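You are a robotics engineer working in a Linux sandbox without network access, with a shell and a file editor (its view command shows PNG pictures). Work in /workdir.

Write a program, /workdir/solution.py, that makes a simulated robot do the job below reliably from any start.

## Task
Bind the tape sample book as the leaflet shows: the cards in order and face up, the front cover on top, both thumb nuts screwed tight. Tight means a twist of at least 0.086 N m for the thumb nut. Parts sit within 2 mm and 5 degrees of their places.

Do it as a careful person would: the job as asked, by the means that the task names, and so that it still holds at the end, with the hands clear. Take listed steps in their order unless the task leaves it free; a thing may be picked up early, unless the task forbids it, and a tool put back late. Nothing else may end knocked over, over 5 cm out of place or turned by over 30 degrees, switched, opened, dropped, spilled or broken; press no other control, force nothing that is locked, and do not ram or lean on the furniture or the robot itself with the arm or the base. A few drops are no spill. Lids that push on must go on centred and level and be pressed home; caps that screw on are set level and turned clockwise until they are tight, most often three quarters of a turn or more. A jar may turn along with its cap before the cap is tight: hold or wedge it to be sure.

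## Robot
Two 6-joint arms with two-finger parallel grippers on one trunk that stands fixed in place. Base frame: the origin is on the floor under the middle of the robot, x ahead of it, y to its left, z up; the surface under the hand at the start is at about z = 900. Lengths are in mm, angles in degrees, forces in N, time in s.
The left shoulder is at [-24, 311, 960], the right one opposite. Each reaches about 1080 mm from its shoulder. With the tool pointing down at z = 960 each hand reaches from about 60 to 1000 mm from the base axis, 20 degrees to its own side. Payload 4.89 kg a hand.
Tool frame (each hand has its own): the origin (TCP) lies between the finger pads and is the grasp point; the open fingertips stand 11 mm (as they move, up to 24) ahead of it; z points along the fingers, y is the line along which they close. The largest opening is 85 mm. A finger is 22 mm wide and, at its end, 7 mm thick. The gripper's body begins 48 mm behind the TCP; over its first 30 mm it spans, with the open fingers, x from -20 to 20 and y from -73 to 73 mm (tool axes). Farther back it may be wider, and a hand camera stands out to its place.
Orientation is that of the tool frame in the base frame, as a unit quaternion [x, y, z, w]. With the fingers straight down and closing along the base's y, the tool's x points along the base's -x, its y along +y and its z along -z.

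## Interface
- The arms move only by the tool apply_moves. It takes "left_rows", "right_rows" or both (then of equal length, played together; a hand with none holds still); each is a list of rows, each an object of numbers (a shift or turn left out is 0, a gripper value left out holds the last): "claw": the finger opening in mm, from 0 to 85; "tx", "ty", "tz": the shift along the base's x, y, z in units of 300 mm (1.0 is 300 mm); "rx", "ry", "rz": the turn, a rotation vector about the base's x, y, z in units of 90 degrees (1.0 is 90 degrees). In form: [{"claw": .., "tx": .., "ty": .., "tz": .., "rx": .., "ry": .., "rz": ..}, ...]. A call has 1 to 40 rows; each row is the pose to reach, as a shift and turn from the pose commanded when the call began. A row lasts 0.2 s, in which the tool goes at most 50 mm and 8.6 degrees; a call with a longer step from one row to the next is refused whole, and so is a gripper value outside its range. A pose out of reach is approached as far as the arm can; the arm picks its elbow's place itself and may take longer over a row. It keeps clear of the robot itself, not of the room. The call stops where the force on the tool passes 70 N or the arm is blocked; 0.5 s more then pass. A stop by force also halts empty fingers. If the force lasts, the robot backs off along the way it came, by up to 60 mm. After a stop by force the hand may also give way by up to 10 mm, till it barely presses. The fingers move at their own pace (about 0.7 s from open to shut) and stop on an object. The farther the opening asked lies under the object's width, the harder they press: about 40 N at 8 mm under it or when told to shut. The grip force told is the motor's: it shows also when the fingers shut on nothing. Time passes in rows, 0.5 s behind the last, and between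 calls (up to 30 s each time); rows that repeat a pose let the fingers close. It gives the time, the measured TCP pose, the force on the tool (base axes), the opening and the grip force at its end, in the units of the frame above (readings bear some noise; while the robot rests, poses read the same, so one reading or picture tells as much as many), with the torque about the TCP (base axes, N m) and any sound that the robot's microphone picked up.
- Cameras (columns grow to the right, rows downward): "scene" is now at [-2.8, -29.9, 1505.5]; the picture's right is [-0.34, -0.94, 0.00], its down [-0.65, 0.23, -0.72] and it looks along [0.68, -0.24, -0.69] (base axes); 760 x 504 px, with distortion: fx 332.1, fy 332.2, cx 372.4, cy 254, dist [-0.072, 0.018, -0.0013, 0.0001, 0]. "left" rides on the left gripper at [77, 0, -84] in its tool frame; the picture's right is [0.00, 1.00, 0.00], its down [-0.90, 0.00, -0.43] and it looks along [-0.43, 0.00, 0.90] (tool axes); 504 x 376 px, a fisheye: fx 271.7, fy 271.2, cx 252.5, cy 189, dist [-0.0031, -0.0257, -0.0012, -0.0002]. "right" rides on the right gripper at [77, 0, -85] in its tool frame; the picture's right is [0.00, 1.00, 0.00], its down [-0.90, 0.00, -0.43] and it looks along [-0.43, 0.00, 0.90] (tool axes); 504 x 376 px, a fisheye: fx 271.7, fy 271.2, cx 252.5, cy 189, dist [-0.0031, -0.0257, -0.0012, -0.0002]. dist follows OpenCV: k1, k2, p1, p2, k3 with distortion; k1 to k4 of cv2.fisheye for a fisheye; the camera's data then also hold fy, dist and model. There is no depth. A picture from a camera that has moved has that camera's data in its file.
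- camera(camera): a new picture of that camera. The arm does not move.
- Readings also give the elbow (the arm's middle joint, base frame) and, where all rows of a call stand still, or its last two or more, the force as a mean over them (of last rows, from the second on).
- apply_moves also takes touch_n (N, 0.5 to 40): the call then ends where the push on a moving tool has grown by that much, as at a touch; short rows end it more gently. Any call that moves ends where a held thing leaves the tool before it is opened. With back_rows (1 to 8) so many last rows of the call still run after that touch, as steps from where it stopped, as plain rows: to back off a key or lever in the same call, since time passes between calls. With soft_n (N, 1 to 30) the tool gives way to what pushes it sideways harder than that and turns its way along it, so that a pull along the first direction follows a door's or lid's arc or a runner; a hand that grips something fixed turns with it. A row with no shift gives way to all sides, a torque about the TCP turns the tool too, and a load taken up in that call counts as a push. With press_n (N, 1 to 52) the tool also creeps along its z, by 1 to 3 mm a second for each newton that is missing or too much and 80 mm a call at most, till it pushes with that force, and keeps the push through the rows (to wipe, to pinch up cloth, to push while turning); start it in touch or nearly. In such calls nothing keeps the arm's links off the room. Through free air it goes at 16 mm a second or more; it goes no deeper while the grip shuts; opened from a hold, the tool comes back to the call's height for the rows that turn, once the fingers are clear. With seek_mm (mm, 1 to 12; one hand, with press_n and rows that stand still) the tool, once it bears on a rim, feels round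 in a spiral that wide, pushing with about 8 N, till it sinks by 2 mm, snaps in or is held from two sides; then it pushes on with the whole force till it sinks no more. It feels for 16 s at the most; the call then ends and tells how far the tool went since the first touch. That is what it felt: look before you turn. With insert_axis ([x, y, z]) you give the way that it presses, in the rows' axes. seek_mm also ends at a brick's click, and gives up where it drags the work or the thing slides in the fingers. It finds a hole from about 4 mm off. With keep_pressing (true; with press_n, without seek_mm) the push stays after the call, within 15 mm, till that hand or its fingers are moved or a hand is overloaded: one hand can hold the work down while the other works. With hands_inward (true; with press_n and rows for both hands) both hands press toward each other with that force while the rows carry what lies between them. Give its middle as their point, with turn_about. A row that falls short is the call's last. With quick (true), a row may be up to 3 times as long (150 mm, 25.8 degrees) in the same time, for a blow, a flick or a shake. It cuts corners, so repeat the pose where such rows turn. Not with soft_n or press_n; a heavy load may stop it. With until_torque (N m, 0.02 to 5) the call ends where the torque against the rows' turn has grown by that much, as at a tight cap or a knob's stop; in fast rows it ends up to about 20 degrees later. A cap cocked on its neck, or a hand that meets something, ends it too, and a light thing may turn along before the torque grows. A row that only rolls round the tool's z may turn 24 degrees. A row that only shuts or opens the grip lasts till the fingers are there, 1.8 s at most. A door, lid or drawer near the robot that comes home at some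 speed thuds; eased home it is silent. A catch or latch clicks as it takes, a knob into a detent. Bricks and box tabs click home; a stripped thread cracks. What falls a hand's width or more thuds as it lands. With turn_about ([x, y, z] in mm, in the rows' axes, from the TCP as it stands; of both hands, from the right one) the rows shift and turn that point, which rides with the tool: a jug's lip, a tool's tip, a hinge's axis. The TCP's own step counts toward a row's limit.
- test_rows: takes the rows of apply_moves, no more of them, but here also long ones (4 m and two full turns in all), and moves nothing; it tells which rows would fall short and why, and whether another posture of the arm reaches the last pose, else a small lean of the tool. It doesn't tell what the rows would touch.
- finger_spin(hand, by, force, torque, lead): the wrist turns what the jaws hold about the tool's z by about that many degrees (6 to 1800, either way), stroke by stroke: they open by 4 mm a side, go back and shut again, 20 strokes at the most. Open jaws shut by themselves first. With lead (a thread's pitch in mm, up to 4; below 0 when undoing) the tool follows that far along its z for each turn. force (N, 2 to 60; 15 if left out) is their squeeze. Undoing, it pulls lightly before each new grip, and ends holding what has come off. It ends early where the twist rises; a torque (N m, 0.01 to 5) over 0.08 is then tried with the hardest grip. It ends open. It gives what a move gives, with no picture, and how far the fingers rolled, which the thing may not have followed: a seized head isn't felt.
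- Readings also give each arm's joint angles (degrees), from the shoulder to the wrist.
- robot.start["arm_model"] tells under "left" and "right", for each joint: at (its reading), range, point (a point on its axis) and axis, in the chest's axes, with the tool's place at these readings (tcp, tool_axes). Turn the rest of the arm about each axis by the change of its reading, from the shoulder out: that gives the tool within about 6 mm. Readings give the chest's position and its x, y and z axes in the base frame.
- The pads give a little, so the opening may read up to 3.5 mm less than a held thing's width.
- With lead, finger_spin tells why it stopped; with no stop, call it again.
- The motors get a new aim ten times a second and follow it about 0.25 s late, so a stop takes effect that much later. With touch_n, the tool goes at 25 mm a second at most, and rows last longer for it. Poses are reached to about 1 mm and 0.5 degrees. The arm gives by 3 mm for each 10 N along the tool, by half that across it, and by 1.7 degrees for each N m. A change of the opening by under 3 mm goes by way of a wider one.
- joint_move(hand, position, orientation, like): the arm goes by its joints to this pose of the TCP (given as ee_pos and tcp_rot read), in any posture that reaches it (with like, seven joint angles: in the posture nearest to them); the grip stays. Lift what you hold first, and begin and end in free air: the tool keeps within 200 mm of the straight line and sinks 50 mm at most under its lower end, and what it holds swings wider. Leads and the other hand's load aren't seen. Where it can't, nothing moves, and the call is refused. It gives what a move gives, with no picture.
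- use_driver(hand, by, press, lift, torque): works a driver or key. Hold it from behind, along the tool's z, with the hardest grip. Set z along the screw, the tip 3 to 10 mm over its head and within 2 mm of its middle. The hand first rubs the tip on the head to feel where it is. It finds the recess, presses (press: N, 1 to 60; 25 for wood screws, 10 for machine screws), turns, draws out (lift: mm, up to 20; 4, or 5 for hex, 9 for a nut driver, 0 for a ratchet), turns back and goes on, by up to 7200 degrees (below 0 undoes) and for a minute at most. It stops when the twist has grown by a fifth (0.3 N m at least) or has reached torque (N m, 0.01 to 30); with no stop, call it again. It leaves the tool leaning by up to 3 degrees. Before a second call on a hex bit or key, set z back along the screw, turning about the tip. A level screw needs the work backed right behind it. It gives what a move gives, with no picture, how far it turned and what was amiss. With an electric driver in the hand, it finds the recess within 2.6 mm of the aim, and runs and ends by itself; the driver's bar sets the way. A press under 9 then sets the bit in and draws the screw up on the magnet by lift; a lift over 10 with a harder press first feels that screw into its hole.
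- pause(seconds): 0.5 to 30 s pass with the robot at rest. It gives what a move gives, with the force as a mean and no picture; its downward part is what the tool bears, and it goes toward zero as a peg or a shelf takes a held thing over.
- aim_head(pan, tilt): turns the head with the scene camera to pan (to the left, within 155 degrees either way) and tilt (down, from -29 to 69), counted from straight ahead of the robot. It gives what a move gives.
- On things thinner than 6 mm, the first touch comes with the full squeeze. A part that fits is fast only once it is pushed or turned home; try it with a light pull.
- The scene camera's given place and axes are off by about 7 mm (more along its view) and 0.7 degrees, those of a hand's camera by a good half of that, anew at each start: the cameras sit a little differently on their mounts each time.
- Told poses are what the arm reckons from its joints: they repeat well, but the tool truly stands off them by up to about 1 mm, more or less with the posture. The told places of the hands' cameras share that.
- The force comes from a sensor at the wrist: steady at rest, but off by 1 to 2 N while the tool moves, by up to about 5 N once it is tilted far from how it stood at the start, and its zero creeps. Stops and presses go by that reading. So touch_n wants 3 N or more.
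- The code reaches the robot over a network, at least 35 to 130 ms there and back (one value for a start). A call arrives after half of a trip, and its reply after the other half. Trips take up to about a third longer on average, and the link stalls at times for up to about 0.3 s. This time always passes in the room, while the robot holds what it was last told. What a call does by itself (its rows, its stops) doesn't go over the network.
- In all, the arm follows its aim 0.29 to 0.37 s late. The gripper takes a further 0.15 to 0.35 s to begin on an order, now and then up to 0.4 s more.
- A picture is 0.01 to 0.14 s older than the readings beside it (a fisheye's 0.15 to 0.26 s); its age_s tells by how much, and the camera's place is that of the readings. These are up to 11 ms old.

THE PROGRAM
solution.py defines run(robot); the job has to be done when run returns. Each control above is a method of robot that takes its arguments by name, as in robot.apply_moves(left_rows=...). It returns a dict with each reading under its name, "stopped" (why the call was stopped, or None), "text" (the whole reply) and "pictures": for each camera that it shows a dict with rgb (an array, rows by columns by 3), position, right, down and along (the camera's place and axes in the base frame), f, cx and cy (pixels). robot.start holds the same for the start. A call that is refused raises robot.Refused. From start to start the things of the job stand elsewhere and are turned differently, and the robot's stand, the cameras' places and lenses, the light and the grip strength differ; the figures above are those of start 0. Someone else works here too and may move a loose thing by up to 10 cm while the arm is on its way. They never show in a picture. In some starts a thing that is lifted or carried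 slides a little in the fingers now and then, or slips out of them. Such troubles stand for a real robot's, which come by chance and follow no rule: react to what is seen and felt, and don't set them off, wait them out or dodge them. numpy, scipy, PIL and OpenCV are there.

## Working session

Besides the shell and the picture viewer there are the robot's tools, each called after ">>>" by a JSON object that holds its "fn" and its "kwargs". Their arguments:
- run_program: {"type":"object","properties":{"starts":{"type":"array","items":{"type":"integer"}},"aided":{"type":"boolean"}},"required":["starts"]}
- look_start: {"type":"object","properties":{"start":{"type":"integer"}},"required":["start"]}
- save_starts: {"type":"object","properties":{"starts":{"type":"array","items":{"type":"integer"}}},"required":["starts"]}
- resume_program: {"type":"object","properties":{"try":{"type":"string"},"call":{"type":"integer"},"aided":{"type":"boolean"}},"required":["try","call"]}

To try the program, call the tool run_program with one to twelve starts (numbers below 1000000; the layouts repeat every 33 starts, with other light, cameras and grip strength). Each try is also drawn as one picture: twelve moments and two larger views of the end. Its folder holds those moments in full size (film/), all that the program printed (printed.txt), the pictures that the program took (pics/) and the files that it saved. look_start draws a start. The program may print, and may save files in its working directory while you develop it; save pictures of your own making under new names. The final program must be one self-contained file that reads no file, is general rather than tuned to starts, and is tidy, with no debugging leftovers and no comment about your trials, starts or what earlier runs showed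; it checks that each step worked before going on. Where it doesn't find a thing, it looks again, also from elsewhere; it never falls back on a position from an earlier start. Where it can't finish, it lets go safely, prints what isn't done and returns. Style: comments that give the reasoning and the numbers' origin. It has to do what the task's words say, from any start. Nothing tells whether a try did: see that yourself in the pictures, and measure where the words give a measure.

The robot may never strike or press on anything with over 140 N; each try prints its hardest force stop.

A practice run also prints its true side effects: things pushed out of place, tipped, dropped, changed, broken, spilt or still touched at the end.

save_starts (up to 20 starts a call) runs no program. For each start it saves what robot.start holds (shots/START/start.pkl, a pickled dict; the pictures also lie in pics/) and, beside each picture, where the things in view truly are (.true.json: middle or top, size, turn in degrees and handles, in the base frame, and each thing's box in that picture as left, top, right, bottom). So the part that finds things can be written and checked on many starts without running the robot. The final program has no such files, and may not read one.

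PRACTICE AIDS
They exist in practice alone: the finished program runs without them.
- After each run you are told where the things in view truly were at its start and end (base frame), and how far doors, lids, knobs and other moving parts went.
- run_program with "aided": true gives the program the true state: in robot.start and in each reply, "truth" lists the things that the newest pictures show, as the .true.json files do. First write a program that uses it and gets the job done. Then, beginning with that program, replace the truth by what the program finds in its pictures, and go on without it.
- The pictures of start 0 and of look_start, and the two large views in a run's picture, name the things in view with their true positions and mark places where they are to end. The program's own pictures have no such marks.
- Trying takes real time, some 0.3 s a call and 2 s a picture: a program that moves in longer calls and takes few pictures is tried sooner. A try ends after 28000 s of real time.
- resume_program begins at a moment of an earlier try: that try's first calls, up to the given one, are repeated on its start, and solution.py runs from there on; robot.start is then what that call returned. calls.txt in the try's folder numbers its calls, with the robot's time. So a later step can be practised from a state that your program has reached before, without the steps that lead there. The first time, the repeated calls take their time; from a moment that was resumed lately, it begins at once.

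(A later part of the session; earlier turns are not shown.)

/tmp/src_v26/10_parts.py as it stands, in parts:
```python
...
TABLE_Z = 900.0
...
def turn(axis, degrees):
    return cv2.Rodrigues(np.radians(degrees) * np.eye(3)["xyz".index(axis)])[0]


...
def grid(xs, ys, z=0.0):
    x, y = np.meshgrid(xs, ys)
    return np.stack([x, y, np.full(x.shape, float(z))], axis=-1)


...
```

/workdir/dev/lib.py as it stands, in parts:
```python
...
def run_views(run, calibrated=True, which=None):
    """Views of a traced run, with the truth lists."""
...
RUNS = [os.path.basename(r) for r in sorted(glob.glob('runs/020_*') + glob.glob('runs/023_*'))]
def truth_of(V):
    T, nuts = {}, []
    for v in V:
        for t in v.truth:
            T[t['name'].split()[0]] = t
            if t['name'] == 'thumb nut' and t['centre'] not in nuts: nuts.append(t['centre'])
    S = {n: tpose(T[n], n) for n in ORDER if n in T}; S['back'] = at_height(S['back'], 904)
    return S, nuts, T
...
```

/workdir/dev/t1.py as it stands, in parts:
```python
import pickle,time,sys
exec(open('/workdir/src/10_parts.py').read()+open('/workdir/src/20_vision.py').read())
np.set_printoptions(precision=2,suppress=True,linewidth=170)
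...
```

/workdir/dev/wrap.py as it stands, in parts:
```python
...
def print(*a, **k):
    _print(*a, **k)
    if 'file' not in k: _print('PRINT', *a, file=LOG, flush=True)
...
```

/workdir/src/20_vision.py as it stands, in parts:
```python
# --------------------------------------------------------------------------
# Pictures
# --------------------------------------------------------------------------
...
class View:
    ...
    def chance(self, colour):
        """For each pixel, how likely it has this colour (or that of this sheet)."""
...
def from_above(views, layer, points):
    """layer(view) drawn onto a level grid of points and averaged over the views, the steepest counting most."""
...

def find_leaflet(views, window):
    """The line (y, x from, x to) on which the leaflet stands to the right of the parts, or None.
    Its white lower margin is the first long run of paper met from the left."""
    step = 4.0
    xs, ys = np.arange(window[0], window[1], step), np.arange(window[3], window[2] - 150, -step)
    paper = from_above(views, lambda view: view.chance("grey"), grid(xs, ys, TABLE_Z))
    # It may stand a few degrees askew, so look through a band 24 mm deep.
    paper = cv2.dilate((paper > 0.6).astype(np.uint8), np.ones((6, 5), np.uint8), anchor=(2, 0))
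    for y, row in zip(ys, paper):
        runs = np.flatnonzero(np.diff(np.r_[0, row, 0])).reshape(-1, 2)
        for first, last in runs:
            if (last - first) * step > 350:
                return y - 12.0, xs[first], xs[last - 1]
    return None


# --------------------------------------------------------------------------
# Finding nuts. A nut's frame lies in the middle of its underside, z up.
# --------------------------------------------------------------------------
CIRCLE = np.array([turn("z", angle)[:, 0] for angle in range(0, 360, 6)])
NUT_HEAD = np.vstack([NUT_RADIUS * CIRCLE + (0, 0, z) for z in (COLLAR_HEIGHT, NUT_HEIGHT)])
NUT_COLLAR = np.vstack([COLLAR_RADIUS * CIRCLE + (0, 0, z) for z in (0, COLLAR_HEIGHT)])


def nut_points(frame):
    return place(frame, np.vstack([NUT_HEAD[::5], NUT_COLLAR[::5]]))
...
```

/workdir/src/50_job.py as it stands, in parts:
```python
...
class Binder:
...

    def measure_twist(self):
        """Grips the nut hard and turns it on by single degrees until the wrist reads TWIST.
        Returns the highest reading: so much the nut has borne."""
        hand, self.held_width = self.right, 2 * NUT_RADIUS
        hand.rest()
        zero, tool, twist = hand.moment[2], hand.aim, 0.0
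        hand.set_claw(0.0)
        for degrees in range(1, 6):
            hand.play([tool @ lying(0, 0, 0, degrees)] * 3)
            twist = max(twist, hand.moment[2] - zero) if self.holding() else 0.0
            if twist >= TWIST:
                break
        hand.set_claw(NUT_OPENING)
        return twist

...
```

View /tmp/lf.png

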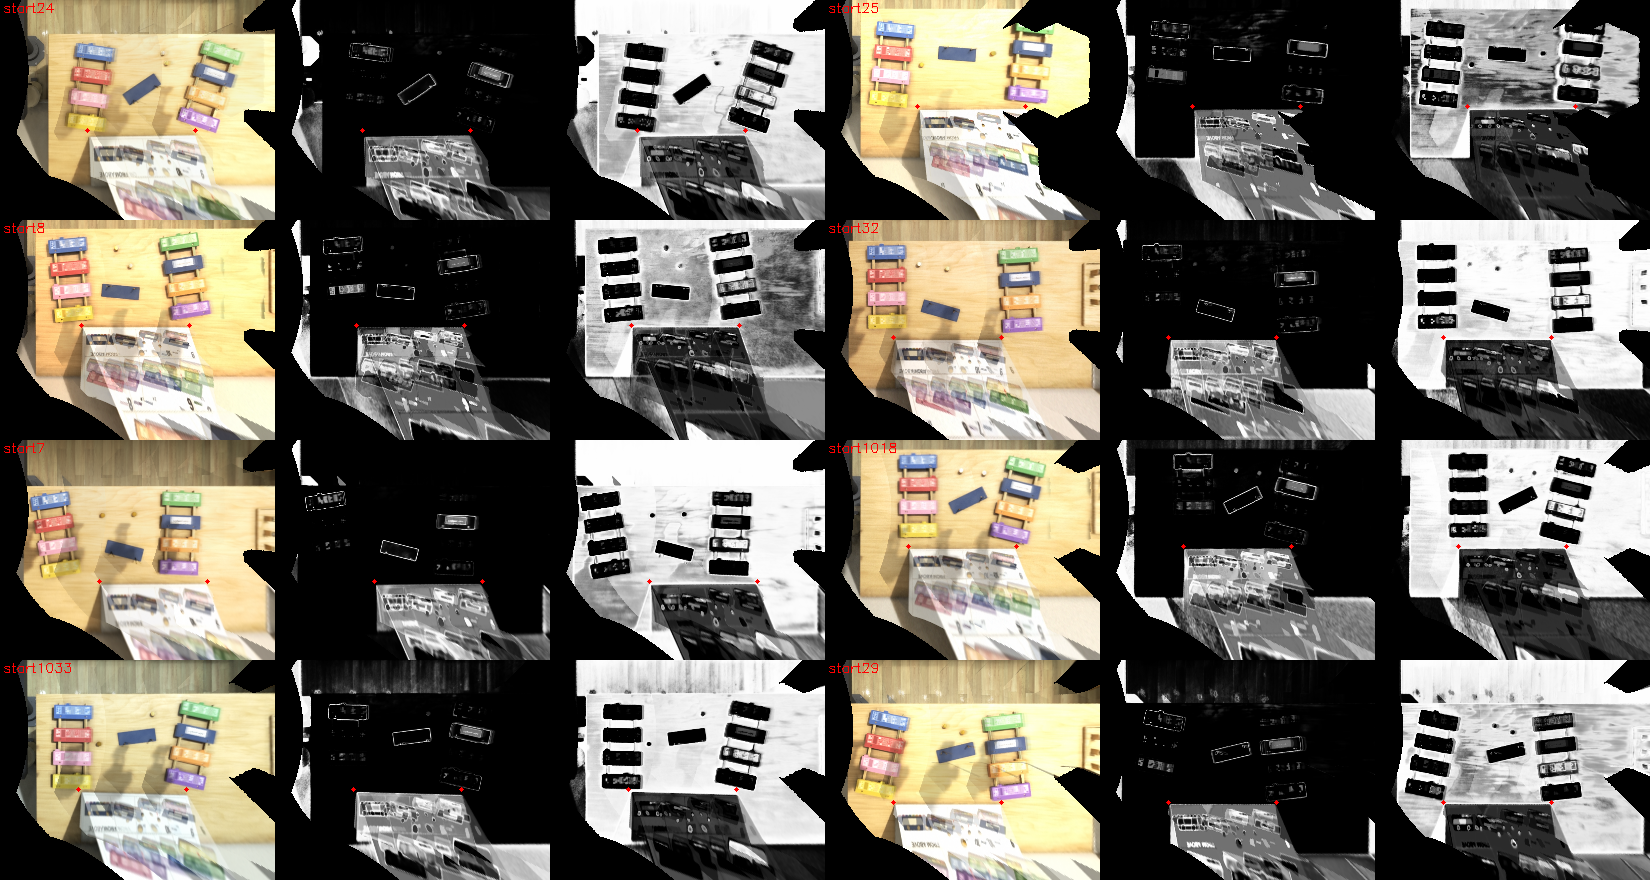

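```bash
cd /workdir; python3 - <<'X'
import re
s=open('src/20_vision.py').read()
a=s.index('def find_leaflet'); b=s.index('# --------------------------------------------------------------------------\n# Finding nuts')
new='''def find_leaflet(views, window):
    """The line (y, x from, x to) on which the leaflet stands within window, or None. It is an A3
    sheet, 420 mm long, that faces left: paper lies behind that line, and none before or beside it."""
    step, half = 3.0, 210.0
    xs, ys = np.arange(window[0] - 100, window[1] + 100, step), np.arange(window[2], window[3], step)
    # Blown-out paper could as well be blown-out wood, so a chance of 0.3 already counts as paper.
    paper = from_above(views, lambda view: np.minimum(view.chance("grey") / 0.3, 1.0), grid(xs, ys, TABLE_Z))
    cell = grid(np.arange(-240.0, 241.0, step), np.arange(-36.0, 37.0, step))
    best, best_score = None, 0.4
    for yaw in np.arange(-4.0, 4.1, 1.0):
        along, before, _ = np.moveaxis(cell @ turn("z", yaw), -1, 0)
        near = np.abs(before) < 15.0
        sheet = near & (before < 0) & (np.abs(along) < half)
        bare = near & ~sheet
        score = cv2.filter2D(paper, -1, (sheet / sheet.sum() - bare / bare.sum()).astype(np.float32))
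        row, column = np.unravel_index(score.argmax(), score.shape)
        if score.max() > best_score:
            # Its nearer end counts if it stands askew. Its edge may curl or hide in glare: 8 mm are allowed for that.
            y = ys[row] + half * abs(np.sin(np.radians(yaw))) + 8.0
            best, best_score = (y, xs[column] - half - 8.0, xs[column] + half + 8.0), score.max()
            find_leaflet.info = (yaw, best_score, ys[row])
    return best


'''
open('src/20_vision.py','w').write(s[:a]+new+s[b:])
X
cat > /tmp/lf6.py <<'X'
exec(open('/workdir/dev/lib.py').read())
import time
for run in RUNS+[os.path.basename(r) for r in sorted(glob.glob('runs/026_*'))]:
    L,o=run_views(run,calibrated=True); V=L[:4]; e=o.error
    S,_,T=truth_of(V); c=T['sample']['centre']; t=np.array((c[1]+104,c[0]-216,c[0]+216))
    my=np.mean([f[1,3] for f in S.values()])
    out=[]
    for err in (np.zeros(10),e):
        o.error=err; t0=time.time()
        r=find_leaflet(V,(220,1020,-750,my)); dt=time.time()-t0
        y,sc,yy=find_leaflet.info
        out.append('%s yaw %2d sc %.2f edge-c %.0f'%(np.array(r)-t,y,sc,yy-c[1]))
    print(run, *out, T['sample']['yaw'], '%.1fs'%dt)
X
python3 /tmp/lf6.py
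```

```text
020_start1 [-3.33  5.    9.  ] yaw -1 sc 0.92 edge-c 89 [2.67 2.   6.  ] yaw -1 sc 0.94 edge-c 95 179.0 0.0s
020_start2 [ -0.33 -10.    -6.  ] yaw  1 sc 0.91 edge-c 92 [ 2.67 -1.    3.  ] yaw  1 sc 0.90 edge-c 95 -179.0 0.0s
020_start24 [-7.33  2.    6.  ] yaw  1 sc 0.87 edge-c 85 [ 1.67 -4.    0.  ] yaw  1 sc 0.89 edge-c 94 -179.0 0.0s
020_start25 [ 0.67 -5.   -1.  ] yaw  1 sc 0.91 edge-c 93 [ 0.67 -5.   -1.  ] yaw  1 sc 0.91 edge-c 93 -180.0 0.0s
020_start27 [-0.33  8.   12.  ] yaw -1 sc 0.93 edge-c 92 [2.67 2.   6.  ] yaw -1 sc 0.93 edge-c 95 179.0 0.0s
020_start29 [ 4. -4.  0.] yaw  0 sc 0.92 edge-c 100 [ 4. -4.  0.] yaw  0 sc 0.92 edge-c 100 180.0 0.0s
020_start3 [-0.33  5.    9.  ] yaw -1 sc 0.91 edge-c 92 [-1. -1.  3.] yaw  0 sc 0.91 edge-c 95 180.0 0.0s
020_start30 [ 2.67 -3.    1.  ] yaw  1 sc 0.90 edge-c 95 [ 2.67 -3.    1.  ] yaw  1 sc 0.90 edge-c 95 -179.0 0.0s
020_start32 [ 3. -1.  3.] yaw  0 sc 0.92 edge-c 99 [ 0. -1.  3.] yaw  0 sc 0.97 edge-c 96 180.0 0.0s
020_start5 [-2. -5. -1.] yaw  0 sc 0.95 edge-c 94 [1.67 4.   8.  ] yaw -1 sc 0.91 edge-c 94 180.0 0.0s
020_start7 [ 4.67 -3.    1.  ] yaw  1 sc 0.86 edge-c 97 [1.67 0.   4.  ] yaw  1 sc 0.85 edge-c 94 -180.0 0.0s
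020_start8 [1.67 0.   4.  ] yaw  1 sc 0.72 edge-c 94 [1.67 0.   4.  ] yaw  1 sc 0.74 edge-c 94 180.0 0.0s
023_start1001 [-1.  3.  7.] yaw  0 sc 0.95 edge-c 95 [2. 0. 4.] yaw  0 sc 0.96 edge-c 98 -180.0 0.0s
023_start1003 [-5. -6. -2.] yaw  0 sc 0.94 edge-c 91 [1. 0. 4.] yaw  0 sc 0.96 edge-c 97 180.0 0.0s
023_start1011 [-2. -8. -4.] yaw  0 sc 0.91 edge-c 94 [1. 1. 5.] yaw  0 sc 0.97 edge-c 97 180.0 0.0s
023_start1013 [ 0. -3.  1.] yaw  0 sc 0.93 edge-c 96 [0. 0. 4.] yaw  0 sc 0.92 edge-c 96 180.0 0.0s
023_start1015 [3. 4. 8.] yaw  0 sc 0.93 edge-c 99 [0. 4. 8.] yaw  0 sc 0.94 edge-c 96 -180.0 0.0s
023_start1018 [ 2. -3.  1.] yaw  0 sc 0.92 edge-c 98 [-1.  0.  4.] yaw  0 sc 0.95 edge-c 95 -180.0 0.0s
023_start1019 [ 4. -1.  3.] yaw  0 sc 0.91 edge-c 100 [ 1. -1.  3.] yaw  0 sc 0.95 edge-c 97 180.0 0.0s
023_start1020 [ 5.67 -6.   -2.  ] yaw  1 sc 0.93 edge-c 98 [ 6.33 -3.    1.  ] yaw  2 sc 0.92 edge-c 95 -179.0 0.0s
023_start1028 [10. -5. -1.] yaw  0 sc 0.91 edge-c 106 [ 1. -2.  2.] yaw  0 sc 0.94 edge-c 97 180.0 0.0s
023_start1029 [-2. -3.  1.] yaw  0 sc 0.96 edge-c 94 [1. 0. 4.] yaw  0 sc 0.97 edge-c 97 180.0 0.0s
023_start1031 [ 4. -3.  1.] yaw  0 sc 0.86 edge-c 100 [1. 3. 7.] yaw  0 sc 0.89 edge-c 97 180.0 0.0s
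023_start1033 [ 2.33 12.   16.  ] yaw -2 sc 0.91 edge-c 91 [ 5.33  9.   13.  ] yaw -2 sc 0.90 edge-c 94 178.0 0.0s
026_start1 [-3.33  2.    6.  ] yaw -1 sc 0.92 edge-c 89 [2.67 2.   6.  ] yaw -1 sc 0.93 edge-c 95 179.0 0.0s
026_start12 [-1.33 -2.    2.  ] yaw  1 sc 0.90 edge-c 91 [ 1.67 -5.   -1.  ] yaw  1 sc 0.92 edge-c 94 -179.0 0.0s
026_start23 [-6. -3.  1.] yaw  0 sc 0.93 edge-c 90 [0.67 3.   7.  ] yaw -1 sc 0.92 edge-c 93 180.0 0.0s
026_start24 [-7.33  2.    6.  ] yaw  1 sc 0.87 edge-c 85 [ 1.67 -4.    0.  ] yaw  1 sc 0.89 edge-c 94 -179.0 0.0s
026_start25 [ 0.67 -5.   -1.  ] yaw  1 sc 0.89 edge-c 93 [0. 4. 8.] yaw  0 sc 0.89 edge-c 96 -180.0 0.0s
026_start29 [ 4. -4.  0.] yaw  0 sc 0.91 edge-c 100 [ 1. -4.  0.] yaw  0 sc 0.88 edge-c 97 180.0 0.0s
026_start3 [-0.33  5.    9.  ] yaw -1 sc 0.91 edge-c 92 [-1. -1.  3.] yaw  0 sc 0.92 edge-c 95 180.0 0.0s
026_start30 [ 2.67 -3.    1.  ] yaw  1 sc 0.90 edge-c 95 [ 2.67 -3.    1.  ] yaw  1 sc 0.93 edge-c 95 -179.0 0.0s
026_start32 [ 3. -1.  3.] yaw  0 sc 0.93 edge-c 99 [ 0. -1.  3.] yaw  0 sc 0.97 edge-c 96 180.0 0.0s
026_start5 [-2. -5. -1.] yaw  0 sc 0.94 edge-c 94 [1.67 4.   8.  ] yaw -1 sc 0.91 edge-c 94 180.0 0.0s
026_start7 [1. 0. 4.] yaw  0 sc 0.87 edge-c 97 [-2.  0.  4.] yaw  0 sc 0.86 edge-c 94 -180.0 0.0s
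026_start8 [1.67 0.   4.  ] yaw  1 sc 0.73 edge-c 94 [1. 3. 7.] yaw  0 sc 0.75 edge-c 97 180.0 0.0s
```

```bash
cd /workdir; for s in 29 30 1 3 5 7 12 23 32; do echo "== $s"; grep -E "measure_twist|finge spin|PRINT" runs/026_start$s/log.txt | sed -E 's/\[[^]]*\] F \[[^]]*\]//; s/ j [-0-9. ]*//; s/ (apply|pause) / /; s/<tighten//; s/set_claw<//; s/rest<//; s/measure_twist/m/' | cut -c1-110 | awk '{printf "%s | ", $0} /PRINT/{print ""}' | sed -E 's/[0-9]+ t[0-9]+ R //g; s/  +/ /g' | cut -c1-900; done
```

```text
== 29
finge spin<start_nut<_p Mz 0.01 w 27.6[('fingers rolled', 900.0), ('strokes', 6)] | finge spin<start_nut<_p Mz 0.01 w 26.4[('fingers rolled', 900.0), ('strokes', 6)] | finge spin<start_nut<_p Mz 0.01 w 27.6[('fingers rolled', 900.0), ('strokes', 6)] | finge spin<start_nut<_p Mz 0.02 w 27.2[('fingers rolled', 900.0), ('strokes', 6)] | finge spin<_p Mz 0.02 w 26.4[('fingers rolled', 120.0), ('strokes', 2)] | finge spin<_p Mz 0.01 w 26.4[('fingers rolled', 120.0), ('strokes', 2)] | finge spin<_p Mz 0.01 w 26.4STOP the twist at the wrist rose to the torque asked for [('fingers ro | m<_p Mz 0.02 w 32.4 | m<_p Mz 0.01 w 17.2 | m<_p Mz 0.14 w 17.2 | m<_p Mz 0.11 w 17.2 | m<_p Mz 0.16 w 17.2 | m<_p Mz 0.17 w 17.2 | m<_p Mz 0.18 w 17.2 | m<_p Mz 0.02 w 32.4 | PRINT Nut 1 bears a twist of 0.16 N m. | 
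finge spin<_p Mz 0.03 w 26.4[('fingers rolled', 120.0), ('strokes', 2)] | finge spin<_p Mz 0.02 w 26.4[('fingers rolled', 120.0), ('strokes', 2)] | finge spin<_p Mz 0.02 w 26.4STOP the twist at the wrist rose to the torque asked for [('fingers r | m<_p Mz 0.01 w 32.4 | m<_p Mz 0.03 w 17.2 | m<_p Mz 0.16 w 17.2 | m<_p Mz 0.15 w 17.2 | m<_p Mz 0.19 w 17.2 | m<_p Mz 0.02 w 32.4 | PRINT Nut 2 bears a twist of 0.18 N m. | 
PRINT The book is bound and both nuts are tight. | 
== 30
finge spin<start_nut<_p Mz -0.02 w 27.6[('fingers rolled', 900.0), ('strokes', 6)] | finge spin<start_nut<_p Mz -0.01 w 26.5[('fingers rolled', 900.0), ('strokes', 6)] | finge spin<start_nut<_p Mz 0.0 w 27.6[('fingers rolled', 900.0), ('strokes', 6)] | finge spin<start_nut<_p Mz 0.0 w 26.5[('fingers rolled', 900.0), ('strokes', 6)] | finge spin<_p Mz 0.0 w 26.5[('fingers rolled', 120.0), ('strokes', 2)] | finge spin<_p Mz 0.0 w 26.5[('fingers rolled', 120.0), ('strokes', 2)] | finge spin<_p Mz 0.0 w 27.6STOP the twist at the wrist rose to the torque asked for [('fingers rol | m<_p Mz 0.0 w 32.5 | m<_p Mz -0.01 w 17.2 | m<_p Mz 0.15 w 17.2 | m<_p Mz 0.18 w 17.7 | m<_p Mz 0.0 w 32.5 | PRINT Nut 1 bears a twist of 0.18 N m. | 
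finge spin<_p Mz -0.01 w 26.5[('fingers rolled', 120.0), ('strokes', 2)] | finge spin<_p Mz -0.01 w 26.5[('fingers rolled', 120.0), ('strokes', 2)] | finge spin<_p Mz -0.01 w 27.6STOP the twist at the wrist rose to the torque asked for [('fingers r | m<_p Mz 0.0 w 32.5 | m<_p Mz -0.03 w 17.7 | m<_p Mz 0.14 w 17.7 | m<_p Mz 0.12 w 17.7 | m<_p Mz 0.07 w 17.7 | m<_p Mz 0.11 w 17.7 | m<_p Mz 0.12 w 17.7 | m<_p Mz -0.02 w 32.5 | PRINT Nut 2 bears a twist of 0.14 N m. | 
PRINT The book is bound and both nuts are tight. | 
== 1
finge spin<start_nut<_p Mz 0.02 w 27.3[('fingers rolled', 900.0), ('strokes', 6)] | finge spin<start_nut<_p Mz 0.02 w 26.4[('fingers rolled', 900.0), ('strokes', 6)] | finge spin<start_nut<_p Mz 0.03 w 27.3[('fingers rolled', 900.0), ('strokes', 6)] | finge spin<start_nut<_p Mz 0.03 w 27.3[('fingers rolled', 900.0), ('strokes', 6)] | finge spin<_p Mz 0.02 w 26.4[('fingers rolled', 120.0), ('strokes', 2)] | finge spin<_p Mz 0.02 w 26.4[('fingers rolled', 120.0), ('strokes', 2)] | finge spin<_p Mz 0.03 w 26.4STOP the twist at the wrist rose to the torque asked for [('fingers ro | m<_p Mz 0.03 w 32.3 | m<_p Mz 0.01 w 17.6 | m<_p Mz 0.15 w 17.6 | m<_p Mz 0.17 w 17.6 | m<_p Mz 0.21 w 17.6 | m<_p Mz 0.04 w 32.3 | PRINT Nut 1 bears a twist of 0.18 N m. | 
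finge spin<_p Mz 0.03 w 26.4[('fingers rolled', 120.0), ('strokes', 2)] | finge spin<_p Mz 0.04 w 26.4[('fingers rolled', 120.0), ('strokes', 2)] | finge spin<_p Mz 0.03 w 26.4STOP the twist at the wrist rose to the torque asked for [('fingers ro | m<_p Mz 0.03 w 32.3 | m<_p Mz 0.07 w 17.2 | m<_p Mz 0.2 w 17.2 | m<_p Mz 0.21 w 17.2 | m<_p Mz 0.04 w 32.3 | PRINT Nut 2 bears a twist of 0.18 N m. | 
PRINT The book is bound and both nuts are tight. | 
== 3
PRINT Trouble: stopped in row 3 (right hand): the held thing left the tool; the commanded pose is now the meas | 
finge spin<start_nut<_p Mz 0.01 w 27.2[('fingers rolled', 900.0), ('strokes', 6)] | finge spin<start_nut<_p Mz -0.01 w 26.4[('fingers rolled', 900.0), ('strokes', 6)] | finge spin<start_nut<_p Mz -0.01 w 26.4[('fingers rolled', 900.0), ('strokes', 6)] | finge spin<start_nut<_p Mz 0.01 w 26.4[('fingers rolled', 900.0), ('strokes', 6)] | finge spin<_p Mz -0.01 w 26.4[('fingers rolled', 120.0), ('strokes', 2)] | finge spin<_p Mz -0.01 w 26.4[('fingers rolled', 120.0), ('strokes', 2)] | finge spin<_p Mz 0.01 w 26.4STOP the twist at the wrist rose to the torque asked for [('fingers ro | m<_p Mz 0.0 w 32.4 | m<_p Mz -0.03 w 17.6 | m<_p Mz 0.13 w 17.6 | m<_p Mz 0.13 w 17.6 | m<_p Mz 0.09 w 17.6 | m<_p Mz 0.11 w 17.6 | m<_p Mz 0.11 w 17.2 | m<_p Mz 0.0 w 32.4 | PRINT Nut 1 bears a twist of 0.13 N m. | 
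finge spin<_p Mz 0.01 w 27.2STOP the twist at the wrist rose to the torque asked for [('fingers ro | m<_p Mz 0.0 w 32.4 | m<_p Mz 0.0 w 17.6 | m<_p Mz 0.17 w 17.6 | m<_p Mz 0.17 w 17.6 | m<_p Mz 0.15 w 17.6 | m<_p Mz 0.14 w 17.6 | m<_p Mz 0.13 w 17.6 | m<_p Mz 0.0 w 32.4 | PRINT Nut 1 bears a twist of 0.17 N m. | 
finge spin<_p Mz 0.0 w 26.4[('fingers rolled', 120.0), ('strokes', 2)] | finge spin<_p Mz 0.0 w 26.4[('fingers rolled', 120.0), ('strokes', 2)] | finge spin<_p Mz 0.0 w 26.4STOP the twist at the wrist rose to the torque asked for [('fingers rol | m<_p Mz 0.0 w 32.4 | m<_p Mz 0.02 w 17.6 | m<_p Mz 0.19 w 17.6 | m<_p Mz 0.0 w 31.6 | PRINT Nut 2 bears a twist of 0.19 N m. | 
PRINT The book is bound and both nuts are tight. | 
== 5
finge spin<start_nut<_p Mz 0.0 w 27.5[('fingers rolled', 900.0), ('strokes', 6)] | finge spin<start_nut<_p Mz -0.02 w 26.5[('fingers rolled', 900.0), ('strokes', 6)] | finge spin<start_nut<_p Mz -0.01 w 27.5[('fingers rolled', 900.0), ('strokes', 6)] | finge spin<start_nut<_p Mz -0.03 w 26.5[('fingers rolled', 900.0), ('strokes', 6)] | finge spin<_p Mz -0.02 w 26.5[('fingers rolled', 120.0), ('strokes', 2)] | finge spin<_p Mz -0.03 w 26.5[('fingers rolled', 120.0), ('strokes', 2)] | finge spin<_p Mz -0.03 w 26.8[('fingers rolled', 120.0), ('strokes', 2)] | finge spin<_p Mz -0.02 w 26.5STOP the twist at the wrist rose to the torque asked for [('fingers r | m<_p Mz -0.01 w 31.7 | m<_p Mz -0.04 w 17.3 | m<_p Mz 0.05 w 17.3 | m<_p Mz 0.02 w 17.3 | m<_p Mz 0.09 w 17.3 | m<_p Mz 0.07 w 17.3 | m<_p Mz 0.1 w 17.3 | m<_p Mz -0.02 w 32.4 | PRINT Nut 1 bears a twist of 0.11 N m. | 
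finge spin<_p Mz -0.03 w 26.5STOP the twist at the wrist rose to the torque asked for [('fingers r | m<_p Mz -0.02 w 32.4 | m<_p Mz -0.03 w 17.3 | m<_p Mz 0.05 w 17.3 | m<_p Mz 0.06 w 17.3 | m<_p Mz 0.06 w 17.3 | m<_p Mz 0.08 w 17.3 | m<_p Mz 0.1 w 17.3 | m<_p Mz -0.02 w 32.4 | PRINT Nut 1 bears a twist of 0.12 N m. | 
finge spin<_p Mz -0.02 w 26.5STOP the twist at the wrist rose to the torque asked for [('fingers r | m<_p Mz -0.03 w 31.7 | m<_p Mz -0.06 w 17.3 | m<_p Mz 0.0 w 17.3 | m<_p Mz 0.04 w 17.3 | m<_p Mz 0.04 w 17.3 | m<_p Mz 0.03 w 17.3 | m<_p Mz 0.06 w 17.3 | m<_p Mz -0.03 w 32.4 | PRINT Nut 1 bears a twist of 0.09 N m. | 
finge spin<_p Mz -0.04 w 26.5STOP the twist at the wrist rose to the torque asked for [('fingers r | m<_p Mz -0.03 w 32.4 | m<_p Mz -0.05 w 17.6 | m<_p Mz 0.01 w 17.6 | m<_p Mz 0.03 w 17.3 | m<_p Mz 0.04 w 17.3 | m<_p Mz 0.03 w 17.3 | m<_p Mz 0.06 w 17.3 | m<_p Mz -0.03 w 32.4 | PRINT Nut 1 bears a twist of 0.09 N m. | 
finge spin<_p Mz -0.02 w 26.5STOP the twist at the wrist rose to the torque asked for [('fingers r | m<_p Mz -0.02 w 31.7 | m<_p Mz -0.03 w 17.6 | m<_p Mz 0.04 w 17.6 | m<_p Mz -0.01 w 17.6 | m<_p Mz 0.01 w 17.3 | m<_p Mz 0.04 w 17.3 | m<_p Mz 0.03 w 17.3 | m<_p Mz -0.02 w 31.7 | PRINT Nut 1 bears a twist of 0.06 N m. | 
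finge spin<_p Mz -0.03 w 26.5STOP the twist at the wrist rose to the torque asked for [('fingers | m<_p Mz -0.01 w 31.7 | m<_p Mz -0.01 w 17.6 | m<_p Mz 0.04 w 17.6 | m<_p Mz 0.05 w 17.6 | m<_p Mz 0.04 w 17.6 | m<_p Mz 0.05 w 17.3 | m<_p Mz 0.01 w 17.3 | m<_p Mz -0.03 w 31.7 | PRINT Nut 1 bears a twist of 0.06 N m. | 
finge spin<_p Mz -0.02 w 26.5[('fingers rolled', 120.0), ('strokes', 2)] | finge spin<_p Mz -0.02 w 27.5STOP the twist at the wrist rose to the torque asked for [('fingers | m<_p Mz -0.03 w 32.4 | m<_p Mz -0.04 w 17.6 | m<_p Mz 0.08 w 17.6 | m<_p Mz 0.07 w 17.6 | m<_p Mz 0.05 w 17.6 | m<_p Mz 0.03 w 17.6 | m<_p Mz 0.02 w 17.6 | m<_p Mz -0.03 w 32.4 | PRINT Nut 1 bears a twist of 0.11 N m. | 
finge spin<_p Mz -0.02 w 26.5STOP the twist at the wrist rose to the torque asked for [('fingers | m<_p Mz -0.04 w 32.4 | m<_p Mz -0.02 w 17.6 | m<_p Mz 0.08 w 17.6 | m<_p Mz 0.05 w 17.6 | m<_p Mz 0.07 w 17.6 | m<_p Mz 0.0 w 17.6 | m<_p Mz 0.04 w 17.6 | m<_p Mz -0.02 w 31.7 | PRINT Nut 1 bears a twist of 0.12 N m. | 
finge spin<_p Mz -0.02 w 27.2STOP the twist at the wrist rose to the torque asked for [('fingers | m<_p Mz -0.03 w 32.4 | m<_p Mz -0.04 w 17.6 | m<_p Mz 0.09 w 17.6 | m<_p Mz 0.07 w 17.6 | m<_p Mz 0.07 w 17.6 | m<_p Mz 0.04 w 17.6 | m<_p Mz 0.06 w 17.6 | m<_p Mz -0.03 w 31.7 | PRINT Nut 1 bears a twist of 0.12 N m. | 
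finge spin<_p Mz -0.03 w 26.5[('fingers rolled', 120.0), ('strokes', 3)] | finge spin<_p Mz -0.03 w 27.5STOP the twist at the wrist rose to the torque asked for [('fingers | m<_p Mz -0.03 w 31.7 | m<_p Mz -0.02 w 17.6 | m<_p Mz 0.06 w 17.6 | m<_p Mz 0.07 w 17.6 | m<_p Mz 0.06 w 17.6 | m<_p Mz 0.05 w 17.6 | m<_p Mz 0.05 w 17.6 | m<_p Mz -0.03 w 31.7 | PRINT Nut 1 bears a twist of 0.10 N m. | 
finge spin<_p Mz -0.03 w 26.5STOP the twist at the wrist rose to the torque asked for [('fingers | m<_p Mz -0.03 w 31.7 | m<_p Mz -0.04 w 17.6 | m<_p Mz 0.09 w 17.6 | m<_p Mz 0.08 w 17.6 | m<_p Mz 0.1 w 17.6 | m<_p Mz 0.08 w 17.6 | m<_p Mz 0.04 w 17.6 | m<_p Mz -0.03 w 31.7 | PRINT Nut 1 bears a twist of 0.13 N m. | 
finge spin<_p Mz -0.04 w 26.5[('fingers rolled', 120.0), ('strokes', 3)] | finge spin<_p Mz -0.02 w 27.2[('fingers rolled', 120.0), ('strokes', 2)] | finge spin<_p Mz -0.03 w 27.2STOP the twist at the wrist rose to the torque asked for [('fingers | m<_p Mz -0.03 w 32.4 | m<_p Mz -0.03 w 17.6 | m<_p Mz 0.1 w 17.6 | m<_p Mz 0.08 w 17.6 | m<_p Mz 0.06 w 17.6 | m<_p Mz 0.08 w 17.6 | m<_p Mz 0.07 w 17.6 | m<_p Mz -0.03 w 31.7 | PRINT Nut 1 bears a twist of 0.13 N m. | 
finge spin<_p Mz -0.04 w 26.5STOP the twist at the wrist rose to the torque asked for [('fingers | m<_p Mz -0.03 w 31.7 | m<_p Mz -0.03 w 17.6 | m<_p Mz 0.12 w 17.6 | m<_p Mz 0.14 w 17.6 | m<_p Mz 0.1 w 17.6 | m<_p Mz 0.1 w 17.6 | m<_p Mz 0.09 w 17.6 | m<_p Mz -0.04 w 31.7 | PRINT Nut 1 bears a twist of 0.17 N m. | 
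finge spin<_p Mz -0.02 w 26.5[('fingers rolled', 120.0), ('strokes', 2)] | finge spin<_p Mz -0.04 w 26.5[('fingers rolled', 120.0), ('strokes', 2)] | finge spin<_p Mz -0.04 w 26.5STOP the twist at the wrist rose to the torque asked for [('fingers | m<_p Mz -0.03 w 31.7 | m<_p Mz -0.02 w 17.6 | m<_p Mz 0.1 w 17.6 | m<_p Mz 0.09 w 17.6 | m<_p Mz 0.1 w 17.6 | m<_p Mz 0.06 w 17.6 | m<_p Mz 0.08 w 17.6 | m<_p Mz -0.04 w 32.4 | PRINT Nut 2 bears a twist of 0.13 N m. | 
finge spin<_p Mz -0.03 w 26.5[('fingers rolled', 120.0), ('strokes', 2)] | finge spin<_p Mz -0.03 w 27.5STOP the twist at the wrist rose to the torque asked for [('fingers | m<_p Mz -0.04 w 32.4 | m<_p Mz -0.03 w 17.3 | m<_p Mz 0.06 w 17.3 | m<_p Mz 0.07 w 17.3 | m<_p Mz 0.07 w 17.3 | m<_p Mz 0.11 w 17.3 | m<_p Mz 0.13 w 17.6 | m<_p Mz -0.02 w 32.4 | PRINT Nut 2 bears a twist of 0.17 N m. | 
PRINT The book is bound and both nuts are tight. | 
== 7
finge spin<start_nut<_p Mz 0.0 w 27.3[('fingers rolled', 900.0), ('strokes', 6)] | finge spin<start_nut<_p Mz 0.01 w 26.5[('fingers rolled', 900.0), ('strokes', 6)] | PRINT Trouble: stopped in row 8 (right hand): the held thing left the tool; the commanded pose is now the meas | 
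PRINT Trouble: the fingers didn't get hold of the nut | 
finge spin<start_nut<_p Mz 0.0 w 26.5[('fingers rolled', 900.0), ('strokes', 6)] | finge spin<start_nut<_p Mz 0.01 w 26.5[('fingers rolled', 900.0), ('strokes', 6)] | finge spin<_p Mz 0.01 w 26.5[('fingers rolled', 120.0), ('strokes', 2)] | finge spin<_p Mz -0.02 w 26.5[('fingers rolled', 120.0), ('strokes', 2)] | finge spin<_p Mz -0.01 w 26.5STOP the twist at the wrist rose to the torque asked for [('fingers r | m<_p Mz 0.0 w 32.4 | m<_p Mz 0.02 w 17.6 | m<_p Mz 0.18 w 17.6 | m<_p Mz -0.01 w 32.4 | PRINT Nut 1 bears a twist of 0.18 N m. | 
finge spin<_p Mz 0.02 w 26.5[('fingers rolled', 120.0), ('strokes', 2)] | finge spin<_p Mz -0.01 w 26.5[('fingers rolled', 120.0), ('strokes', 2)] | finge spin<_p Mz 0.0 w 26.5STOP the twist at the wrist rose to the torque asked for [('fingers ro | m<_p Mz 0.0 w 32.4 | m<_p Mz 0.01 w 17.2 | m<_p Mz 0.18 w 17.2 | m<_p Mz 0.0 w 32.4 | PRINT Nut 2 bears a twist of 0.18 N m. | 
PRINT The book is bound and both nuts are tight. | 
== 12
finge spin<start_nut<_p Mz -0.02 w 27.6[('fingers rolled', 900.0), ('strokes', 6)] | finge spin<start_nut<_p Mz -0.01 w 26.2[('fingers rolled', 900.0), ('strokes', 6)] | finge spin<start_nut<_p Mz 0.0 w 26.2[('fingers rolled', 900.0), ('strokes', 6)] | finge spin<start_nut<_p Mz -0.04 w 26.2[('fingers rolled', 900.0), ('strokes', 6)] | finge spin<_p Mz -0.03 w 26.2[('fingers rolled', 120.0), ('strokes', 2)] | finge spin<_p Mz -0.04 w 26.2[('fingers rolled', 120.0), ('strokes', 2)] | finge spin<_p Mz -0.04 w 26.2STOP the twist at the wrist rose to the torque asked for [('fingers r | m<_p Mz -0.02 w 32.5 | m<_p Mz 0.01 w 17.1 | m<_p Mz 0.2 w 17.1 | m<_p Mz -0.02 w 32.5 | PRINT Nut 1 bears a twist of 0.22 N m. | 
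finge spin<_p Mz -0.01 w 26.2[('fingers rolled', 120.0), ('strokes', 2)] | finge spin<_p Mz -0.02 w 26.2[('fingers rolled', 120.0), ('strokes', 2)] | finge spin<_p Mz -0.03 w 26.2STOP the twist at the wrist rose to the torque asked for [('fingers r | m<_p Mz -0.02 w 32.5 | m<_p Mz -0.05 w 17.5 | m<_p Mz 0.12 w 17.5 | m<_p Mz 0.13 w 17.5 | m<_p Mz 0.13 w 17.5 | m<_p Mz 0.17 w 17.5 | m<_p Mz -0.01 w 31.5 | PRINT Nut 2 bears a twist of 0.19 N m. | 
PRINT The book is bound and both nuts are tight. | 
== 23
PRINT Trouble: the red sheet isn't in the hand as it should be | 
PRINT Trouble: the front sheet isn't in the hand as it should be | 
PRINT Trouble: the front sheet isn't in the hand as it should be | 
finge spin<start_nut<_p Mz 0.02 w 27.6[('fingers rolled', 900.0), ('strokes', 6)] | finge spin<start_nut<_p Mz 0.03 w 27.6[('fingers rolled', 900.0), ('strokes', 6)] | finge spin<start_nut<_p Mz 0.02 w 27.6[('fingers rolled', 900.0), ('strokes', 6)] | finge spin<start_nut<_p Mz 0.02 w 26.4[('fingers rolled', 900.0), ('strokes', 6)] | finge spin<_p Mz 0.01 w 26.4[('fingers rolled', 120.0), ('strokes', 2)] | finge spin<_p Mz 0.02 w 26.4[('fingers rolled', 120.0), ('strokes', 2)] | finge spin<_p Mz 0.03 w 27.6[('fingers rolled', 120.0), ('strokes', 3)] | finge spin<_p Mz 0.02 w 26.7[('fingers rolled', 120.0), ('strokes', 2)] | finge spin<_p Mz 0.01 w 26.7[('fingers rolled', 120.0), ('strokes', 2)] | finge spin<_p Mz 0.02 w 26.7[('fingers rolled', 120.0), ('strokes', 2)] | finge spin<_p Mz 0.02 w 26.7[('fingers rolled', 120.0), ('strokes', 3)] | finge spin<_p Mz 0.01 w 26.7[('fingers rolled'
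finge spin<_p Mz 0.01 w 26.7[('fingers rolled', 120.0), ('strokes', 3)] | finge spin<_p Mz 0.01 w 26.7[('fingers rolled', 120.0), ('strokes', 3)] | finge spin<_p Mz 0.01 w 26.7STOP the twist at the wrist rose to the torque asked for [('fingers r | m<_p Mz 0.01 w 31.5 | m<_p Mz 0.02 w 17.1 | m<_p Mz 0.15 w 17.7 | m<_p Mz 0.15 w 17.7 | m<_p Mz 0.14 w 17.7 | m<_p Mz 0.14 w 17.7 | m<_p Mz 0.15 w 17.7 | m<_p Mz 0.01 w 32.4 | PRINT Nut 1 bears a twist of 0.14 N m. | 
finge spin<_p Mz 0.01 w 27.6[('fingers rolled', 120.0), ('strokes', 2)] | finge spin<_p Mz 0.02 w 26.7[('fingers rolled', 120.0), ('strokes', 2)] | finge spin<_p Mz 0.01 w 26.4STOP the twist at the wrist rose to the torque asked for [('fingers r | m<_p Mz 0.02 w 32.4 | m<_p Mz -0.02 w 17.7 | m<_p Mz 0.04 w 17.7 | m<_p Mz 0.05 w 17.1 | m<_p Mz 0.0 w 17.1 | m<_p Mz 0.05 w 17.1 | m<_p Mz 0.1 w 17.1 | m<_p Mz 0.01 w 31.5 | PRINT Nut 2 bears a twist of 0.08 N m. | 
finge spin<_p Mz 0.01 w 26.4[('fingers rolled', 120.0), ('strokes', 3)] | finge spin<_p Mz 0.02 w 27.3[('fingers rolled', 120.0), ('strokes', 2)] | finge spin<_p Mz 0.02 w 27.6[('fingers rolled', 120.0), ('strokes', 3)] | finge spin<_p Mz 0.02 w 26.7STOP the twist at the wrist rose to the torque asked for [('fingers r | m<_p Mz 0.01 w 31.5 | m<_p Mz -0.01 w 17.7 | m<_p Mz 0.16 w 17.7 | m<_p Mz 0.09 w 17.7 | m<_p Mz 0.14 w 17.7 | m<_p Mz 0.12 w 17.7 | m<_p Mz 0.13 w 17.7 | m<_p Mz 0.01 w 31.5 | PRINT Nut 2 bears a twist of 0.15 N m. | 
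PRINT The book is bound and both nuts are tight. | 
== 32
PRINT Trouble: the right arm fell short | 
PRINT Trouble: the fingers didn't get hold of the nut | 
PRINT Trouble: the nut has slid in the fingers | 
finge spin<start_nut<_p Mz 0.03 w 26.4[('fingers rolled', 900.0), ('strokes', 6)] | finge spin<start_nut<_p Mz 0.03 w 26.4[('fingers rolled', 900.0), ('strokes', 6)] | finge spin<start_nut<_p Mz 0.01 w 27.2[('fingers rolled', 900.0), ('strokes', 6)] | finge spin<start_nut<_p Mz 0.03 w 26.4[('fingers rolled', 900.0), ('strokes', 6)] | finge spin<_p Mz 0.02 w 26.4[('fingers rolled', 120.0), ('strokes', 2)] | finge spin<_p Mz 0.03 w 26.4[('fingers rolled', 120.0), ('strokes', 2)] | finge spin<_p Mz 0.02 w 26.4STOP the twist at the wrist rose to the torque asked for [('fingers r | m<_p Mz 0.03 w 32.4 | m<_p Mz 0.01 w 17.6 | m<_p Mz 0.08 w 17.6 | m<_p Mz 0.09 w 17.2 | m<_p Mz 0.1 w 17.2 | m<_p Mz 0.09 w 17.2 | m<_p Mz 0.14 w 17.2 | m<_p Mz 0.04 w 32.4 | PRINT Nut 1 bears a twist of 0.11 N m. | 
finge spin<_p Mz 0.03 w 26.4STOP the twist at the wrist rose to the torque asked for [('fingers r | m<_p Mz 0.04 w 32.4 | m<_p Mz 0.03 w 17.6 | m<_p Mz 0.12 w 17.6 | m<_p Mz 0.11 w 17.6 | m<_p Mz 0.1 w 17.6 | m<_p Mz 0.12 w 17.2 | m<_p Mz 0.11 w 17.2 | m<_p Mz 0.03 w 32.4 | PRINT Nut 1 bears a twist of 0.08 N m. | 
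finge spin<_p Mz 0.01 w 27.2STOP the twist at the wrist rose to the torque asked for [('fingers r | m<_p Mz 0.02 w 32.4 | m<_p Mz -0.01 w 17.6 | m<_p Mz 0.11 w 17.6 | m<_p Mz 0.11 w 17.6 | m<_p Mz 0.09 w 17.6 | m<_p Mz 0.07 w 17.6 | m<_p Mz 0.09 w 17.2 | m<_p Mz 0.01 w 32.4 | PRINT Nut 1 bears a twist of 0.09 N m. | 
finge spin<_p Mz 0.0 w 27.2STOP the twist at the wrist rose to the torque asked for [('fingers ro | m<_p Mz 0.02 w 32.4 | m<_p Mz 0.05 w 17.6 | m<_p Mz 0.14 w 17.6 | m<_p Mz 0.12 w 17.6 | m<_p Mz 0.11 w 17.6 | m<_p Mz 0.08 w 17.6 | m<_p Mz 0.08 w 17.6 | m<_p Mz 0.01 w 32.4 | PRINT Nut 1 bears a twist of 0.12 N m. | 
finge spin<_p Mz 0.02 w 27.2STOP the twist at the wrist rose to the torque asked for [('fingers r | m<_p Mz 0.02 w 32.4 | m<_p Mz 0.02 w 17.6 | m<_p Mz 0.13 w 17.6 | m<_p Mz 0.11 w 17.6 | m<_p Mz 0.07 w 17.6 | m<_p Mz 0.09 w 17.6 | m<_p Mz 0.1 w 17.6 | m<_p Mz 0.03 w 32.4 | PRINT Nut 1 bears a twist of 0.11 N m. | 
finge spin<_p Mz 0.01 w 27.2STOP the twist at the wrist rose to the torque asked for [('fingers r | m<_p Mz 0.02 w 32.4 | m<_p Mz 0.03 w 17.6 | m<_p Mz 0.13 w 17.6 | m<_p Mz 0.12 w 17.6 | m<_p Mz 0.12 w 17.6 | m<_p Mz 0.1 w 17.6 | m<_p Mz 0.1 w 17.6 | m<_p Mz 0.01 w 32.4 | PRINT Nut 1 bears a twist of 0.11 N m. | 
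finge spin<_p Mz 0.02 w 27.2STOP the twist at the wrist rose to the torque asked for [('fingers r | m<_p Mz 0.01 w 32.4 | m<_p Mz 0.01 w 17.6 | m<_p Mz 0.13 w 17.6 | m<_p Mz 0.13 w 17.6 | m<_p Mz 0.12 w 17.6 | m<_p Mz 0.1 w 17.6 | m<_p Mz 0.09 w 17.6 | m<_p Mz 0.02 w 32.4 | PRINT Nut 1 bears a twist of 0.12 N m. | 
finge spin<_p Mz 0.02 w 27.2STOP the twist at the wrist rose to the torque asked for [('fingers r | m<_p Mz 0.03 w 32.4 | m<_p Mz 0.04 w 17.6 | m<_p Mz 0.16 w 17.6 | m<_p Mz 0.14 w 17.6 | m<_p Mz 0.11 w 17.6 | m<_p Mz 0.12 w 17.6 | m<_p Mz 0.11 w 17.6 | m<_p Mz 0.03 w 32.4 | PRINT Nut 1 bears a twist of 0.13 N m. | 
finge spin<_p Mz 0.03 w 27.2STOP the twist at the wrist rose to the torque asked for [('fingers r | m<_p Mz 0.04 w 32.4 | m<_p Mz 0.03 w 17.6 | m<_p Mz 0.17 w 17.6 | m<_p Mz 0.17 w 17.6 | m<_p Mz 0.15 w 17.6 | m<_p Mz 0.16 w 17.6 | m<_p Mz 0.15 w 17.6 | m<_p Mz 0.03 w 32.4 | PRINT Nut 1 bears a twist of 0.13 N m. | 
finge spin<_p Mz 0.02 w 26.4STOP the twist at the wrist rose to the torque asked for [('fingers r | m<_p Mz 0.03 w 32.4 | m<_p Mz 0.03 w 17.6 | m<_p Mz 0.18 w 17.6 | m<_p Mz 0.16 w 17.6 | m<_p Mz 0.14 w 17.6 | m<_p Mz 0.14 w 17.6 | m<_p Mz 0.13 w 17.6 | m<_p Mz 0.03 w 32.4 | PRINT Nut 1 bears a twist of 0.15 N m. | 
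finge spin<_p Mz 0.03 w 26.4[('fingers rolled', 120.0), ('strokes', 2)] | finge spin<_p Mz 0.04 w 26.4[('fingers rolled', 120.0), ('strokes', 2)] | finge spin<_p Mz 0.04 w 26.4STOP the twist at the wrist rose to the torque asked for [('fingers r | m<_p Mz 0.03 w 32.4 | m<_p Mz 0.03 w 17.6 | m<_p Mz 0.13 w 17.6 | m<_p Mz 0.14 w 17.2 | m<_p Mz 0.15 w 17.2 | m<_p Mz 0.17 w 17.2 | m<_p Mz 0.17 w 17.2 | m<_p Mz 0.03 w 32.4 | PRINT Nut 2 bears a twist of 0.14 N m. | 
PRINT The book is bound and both nuts are tight. | 
```

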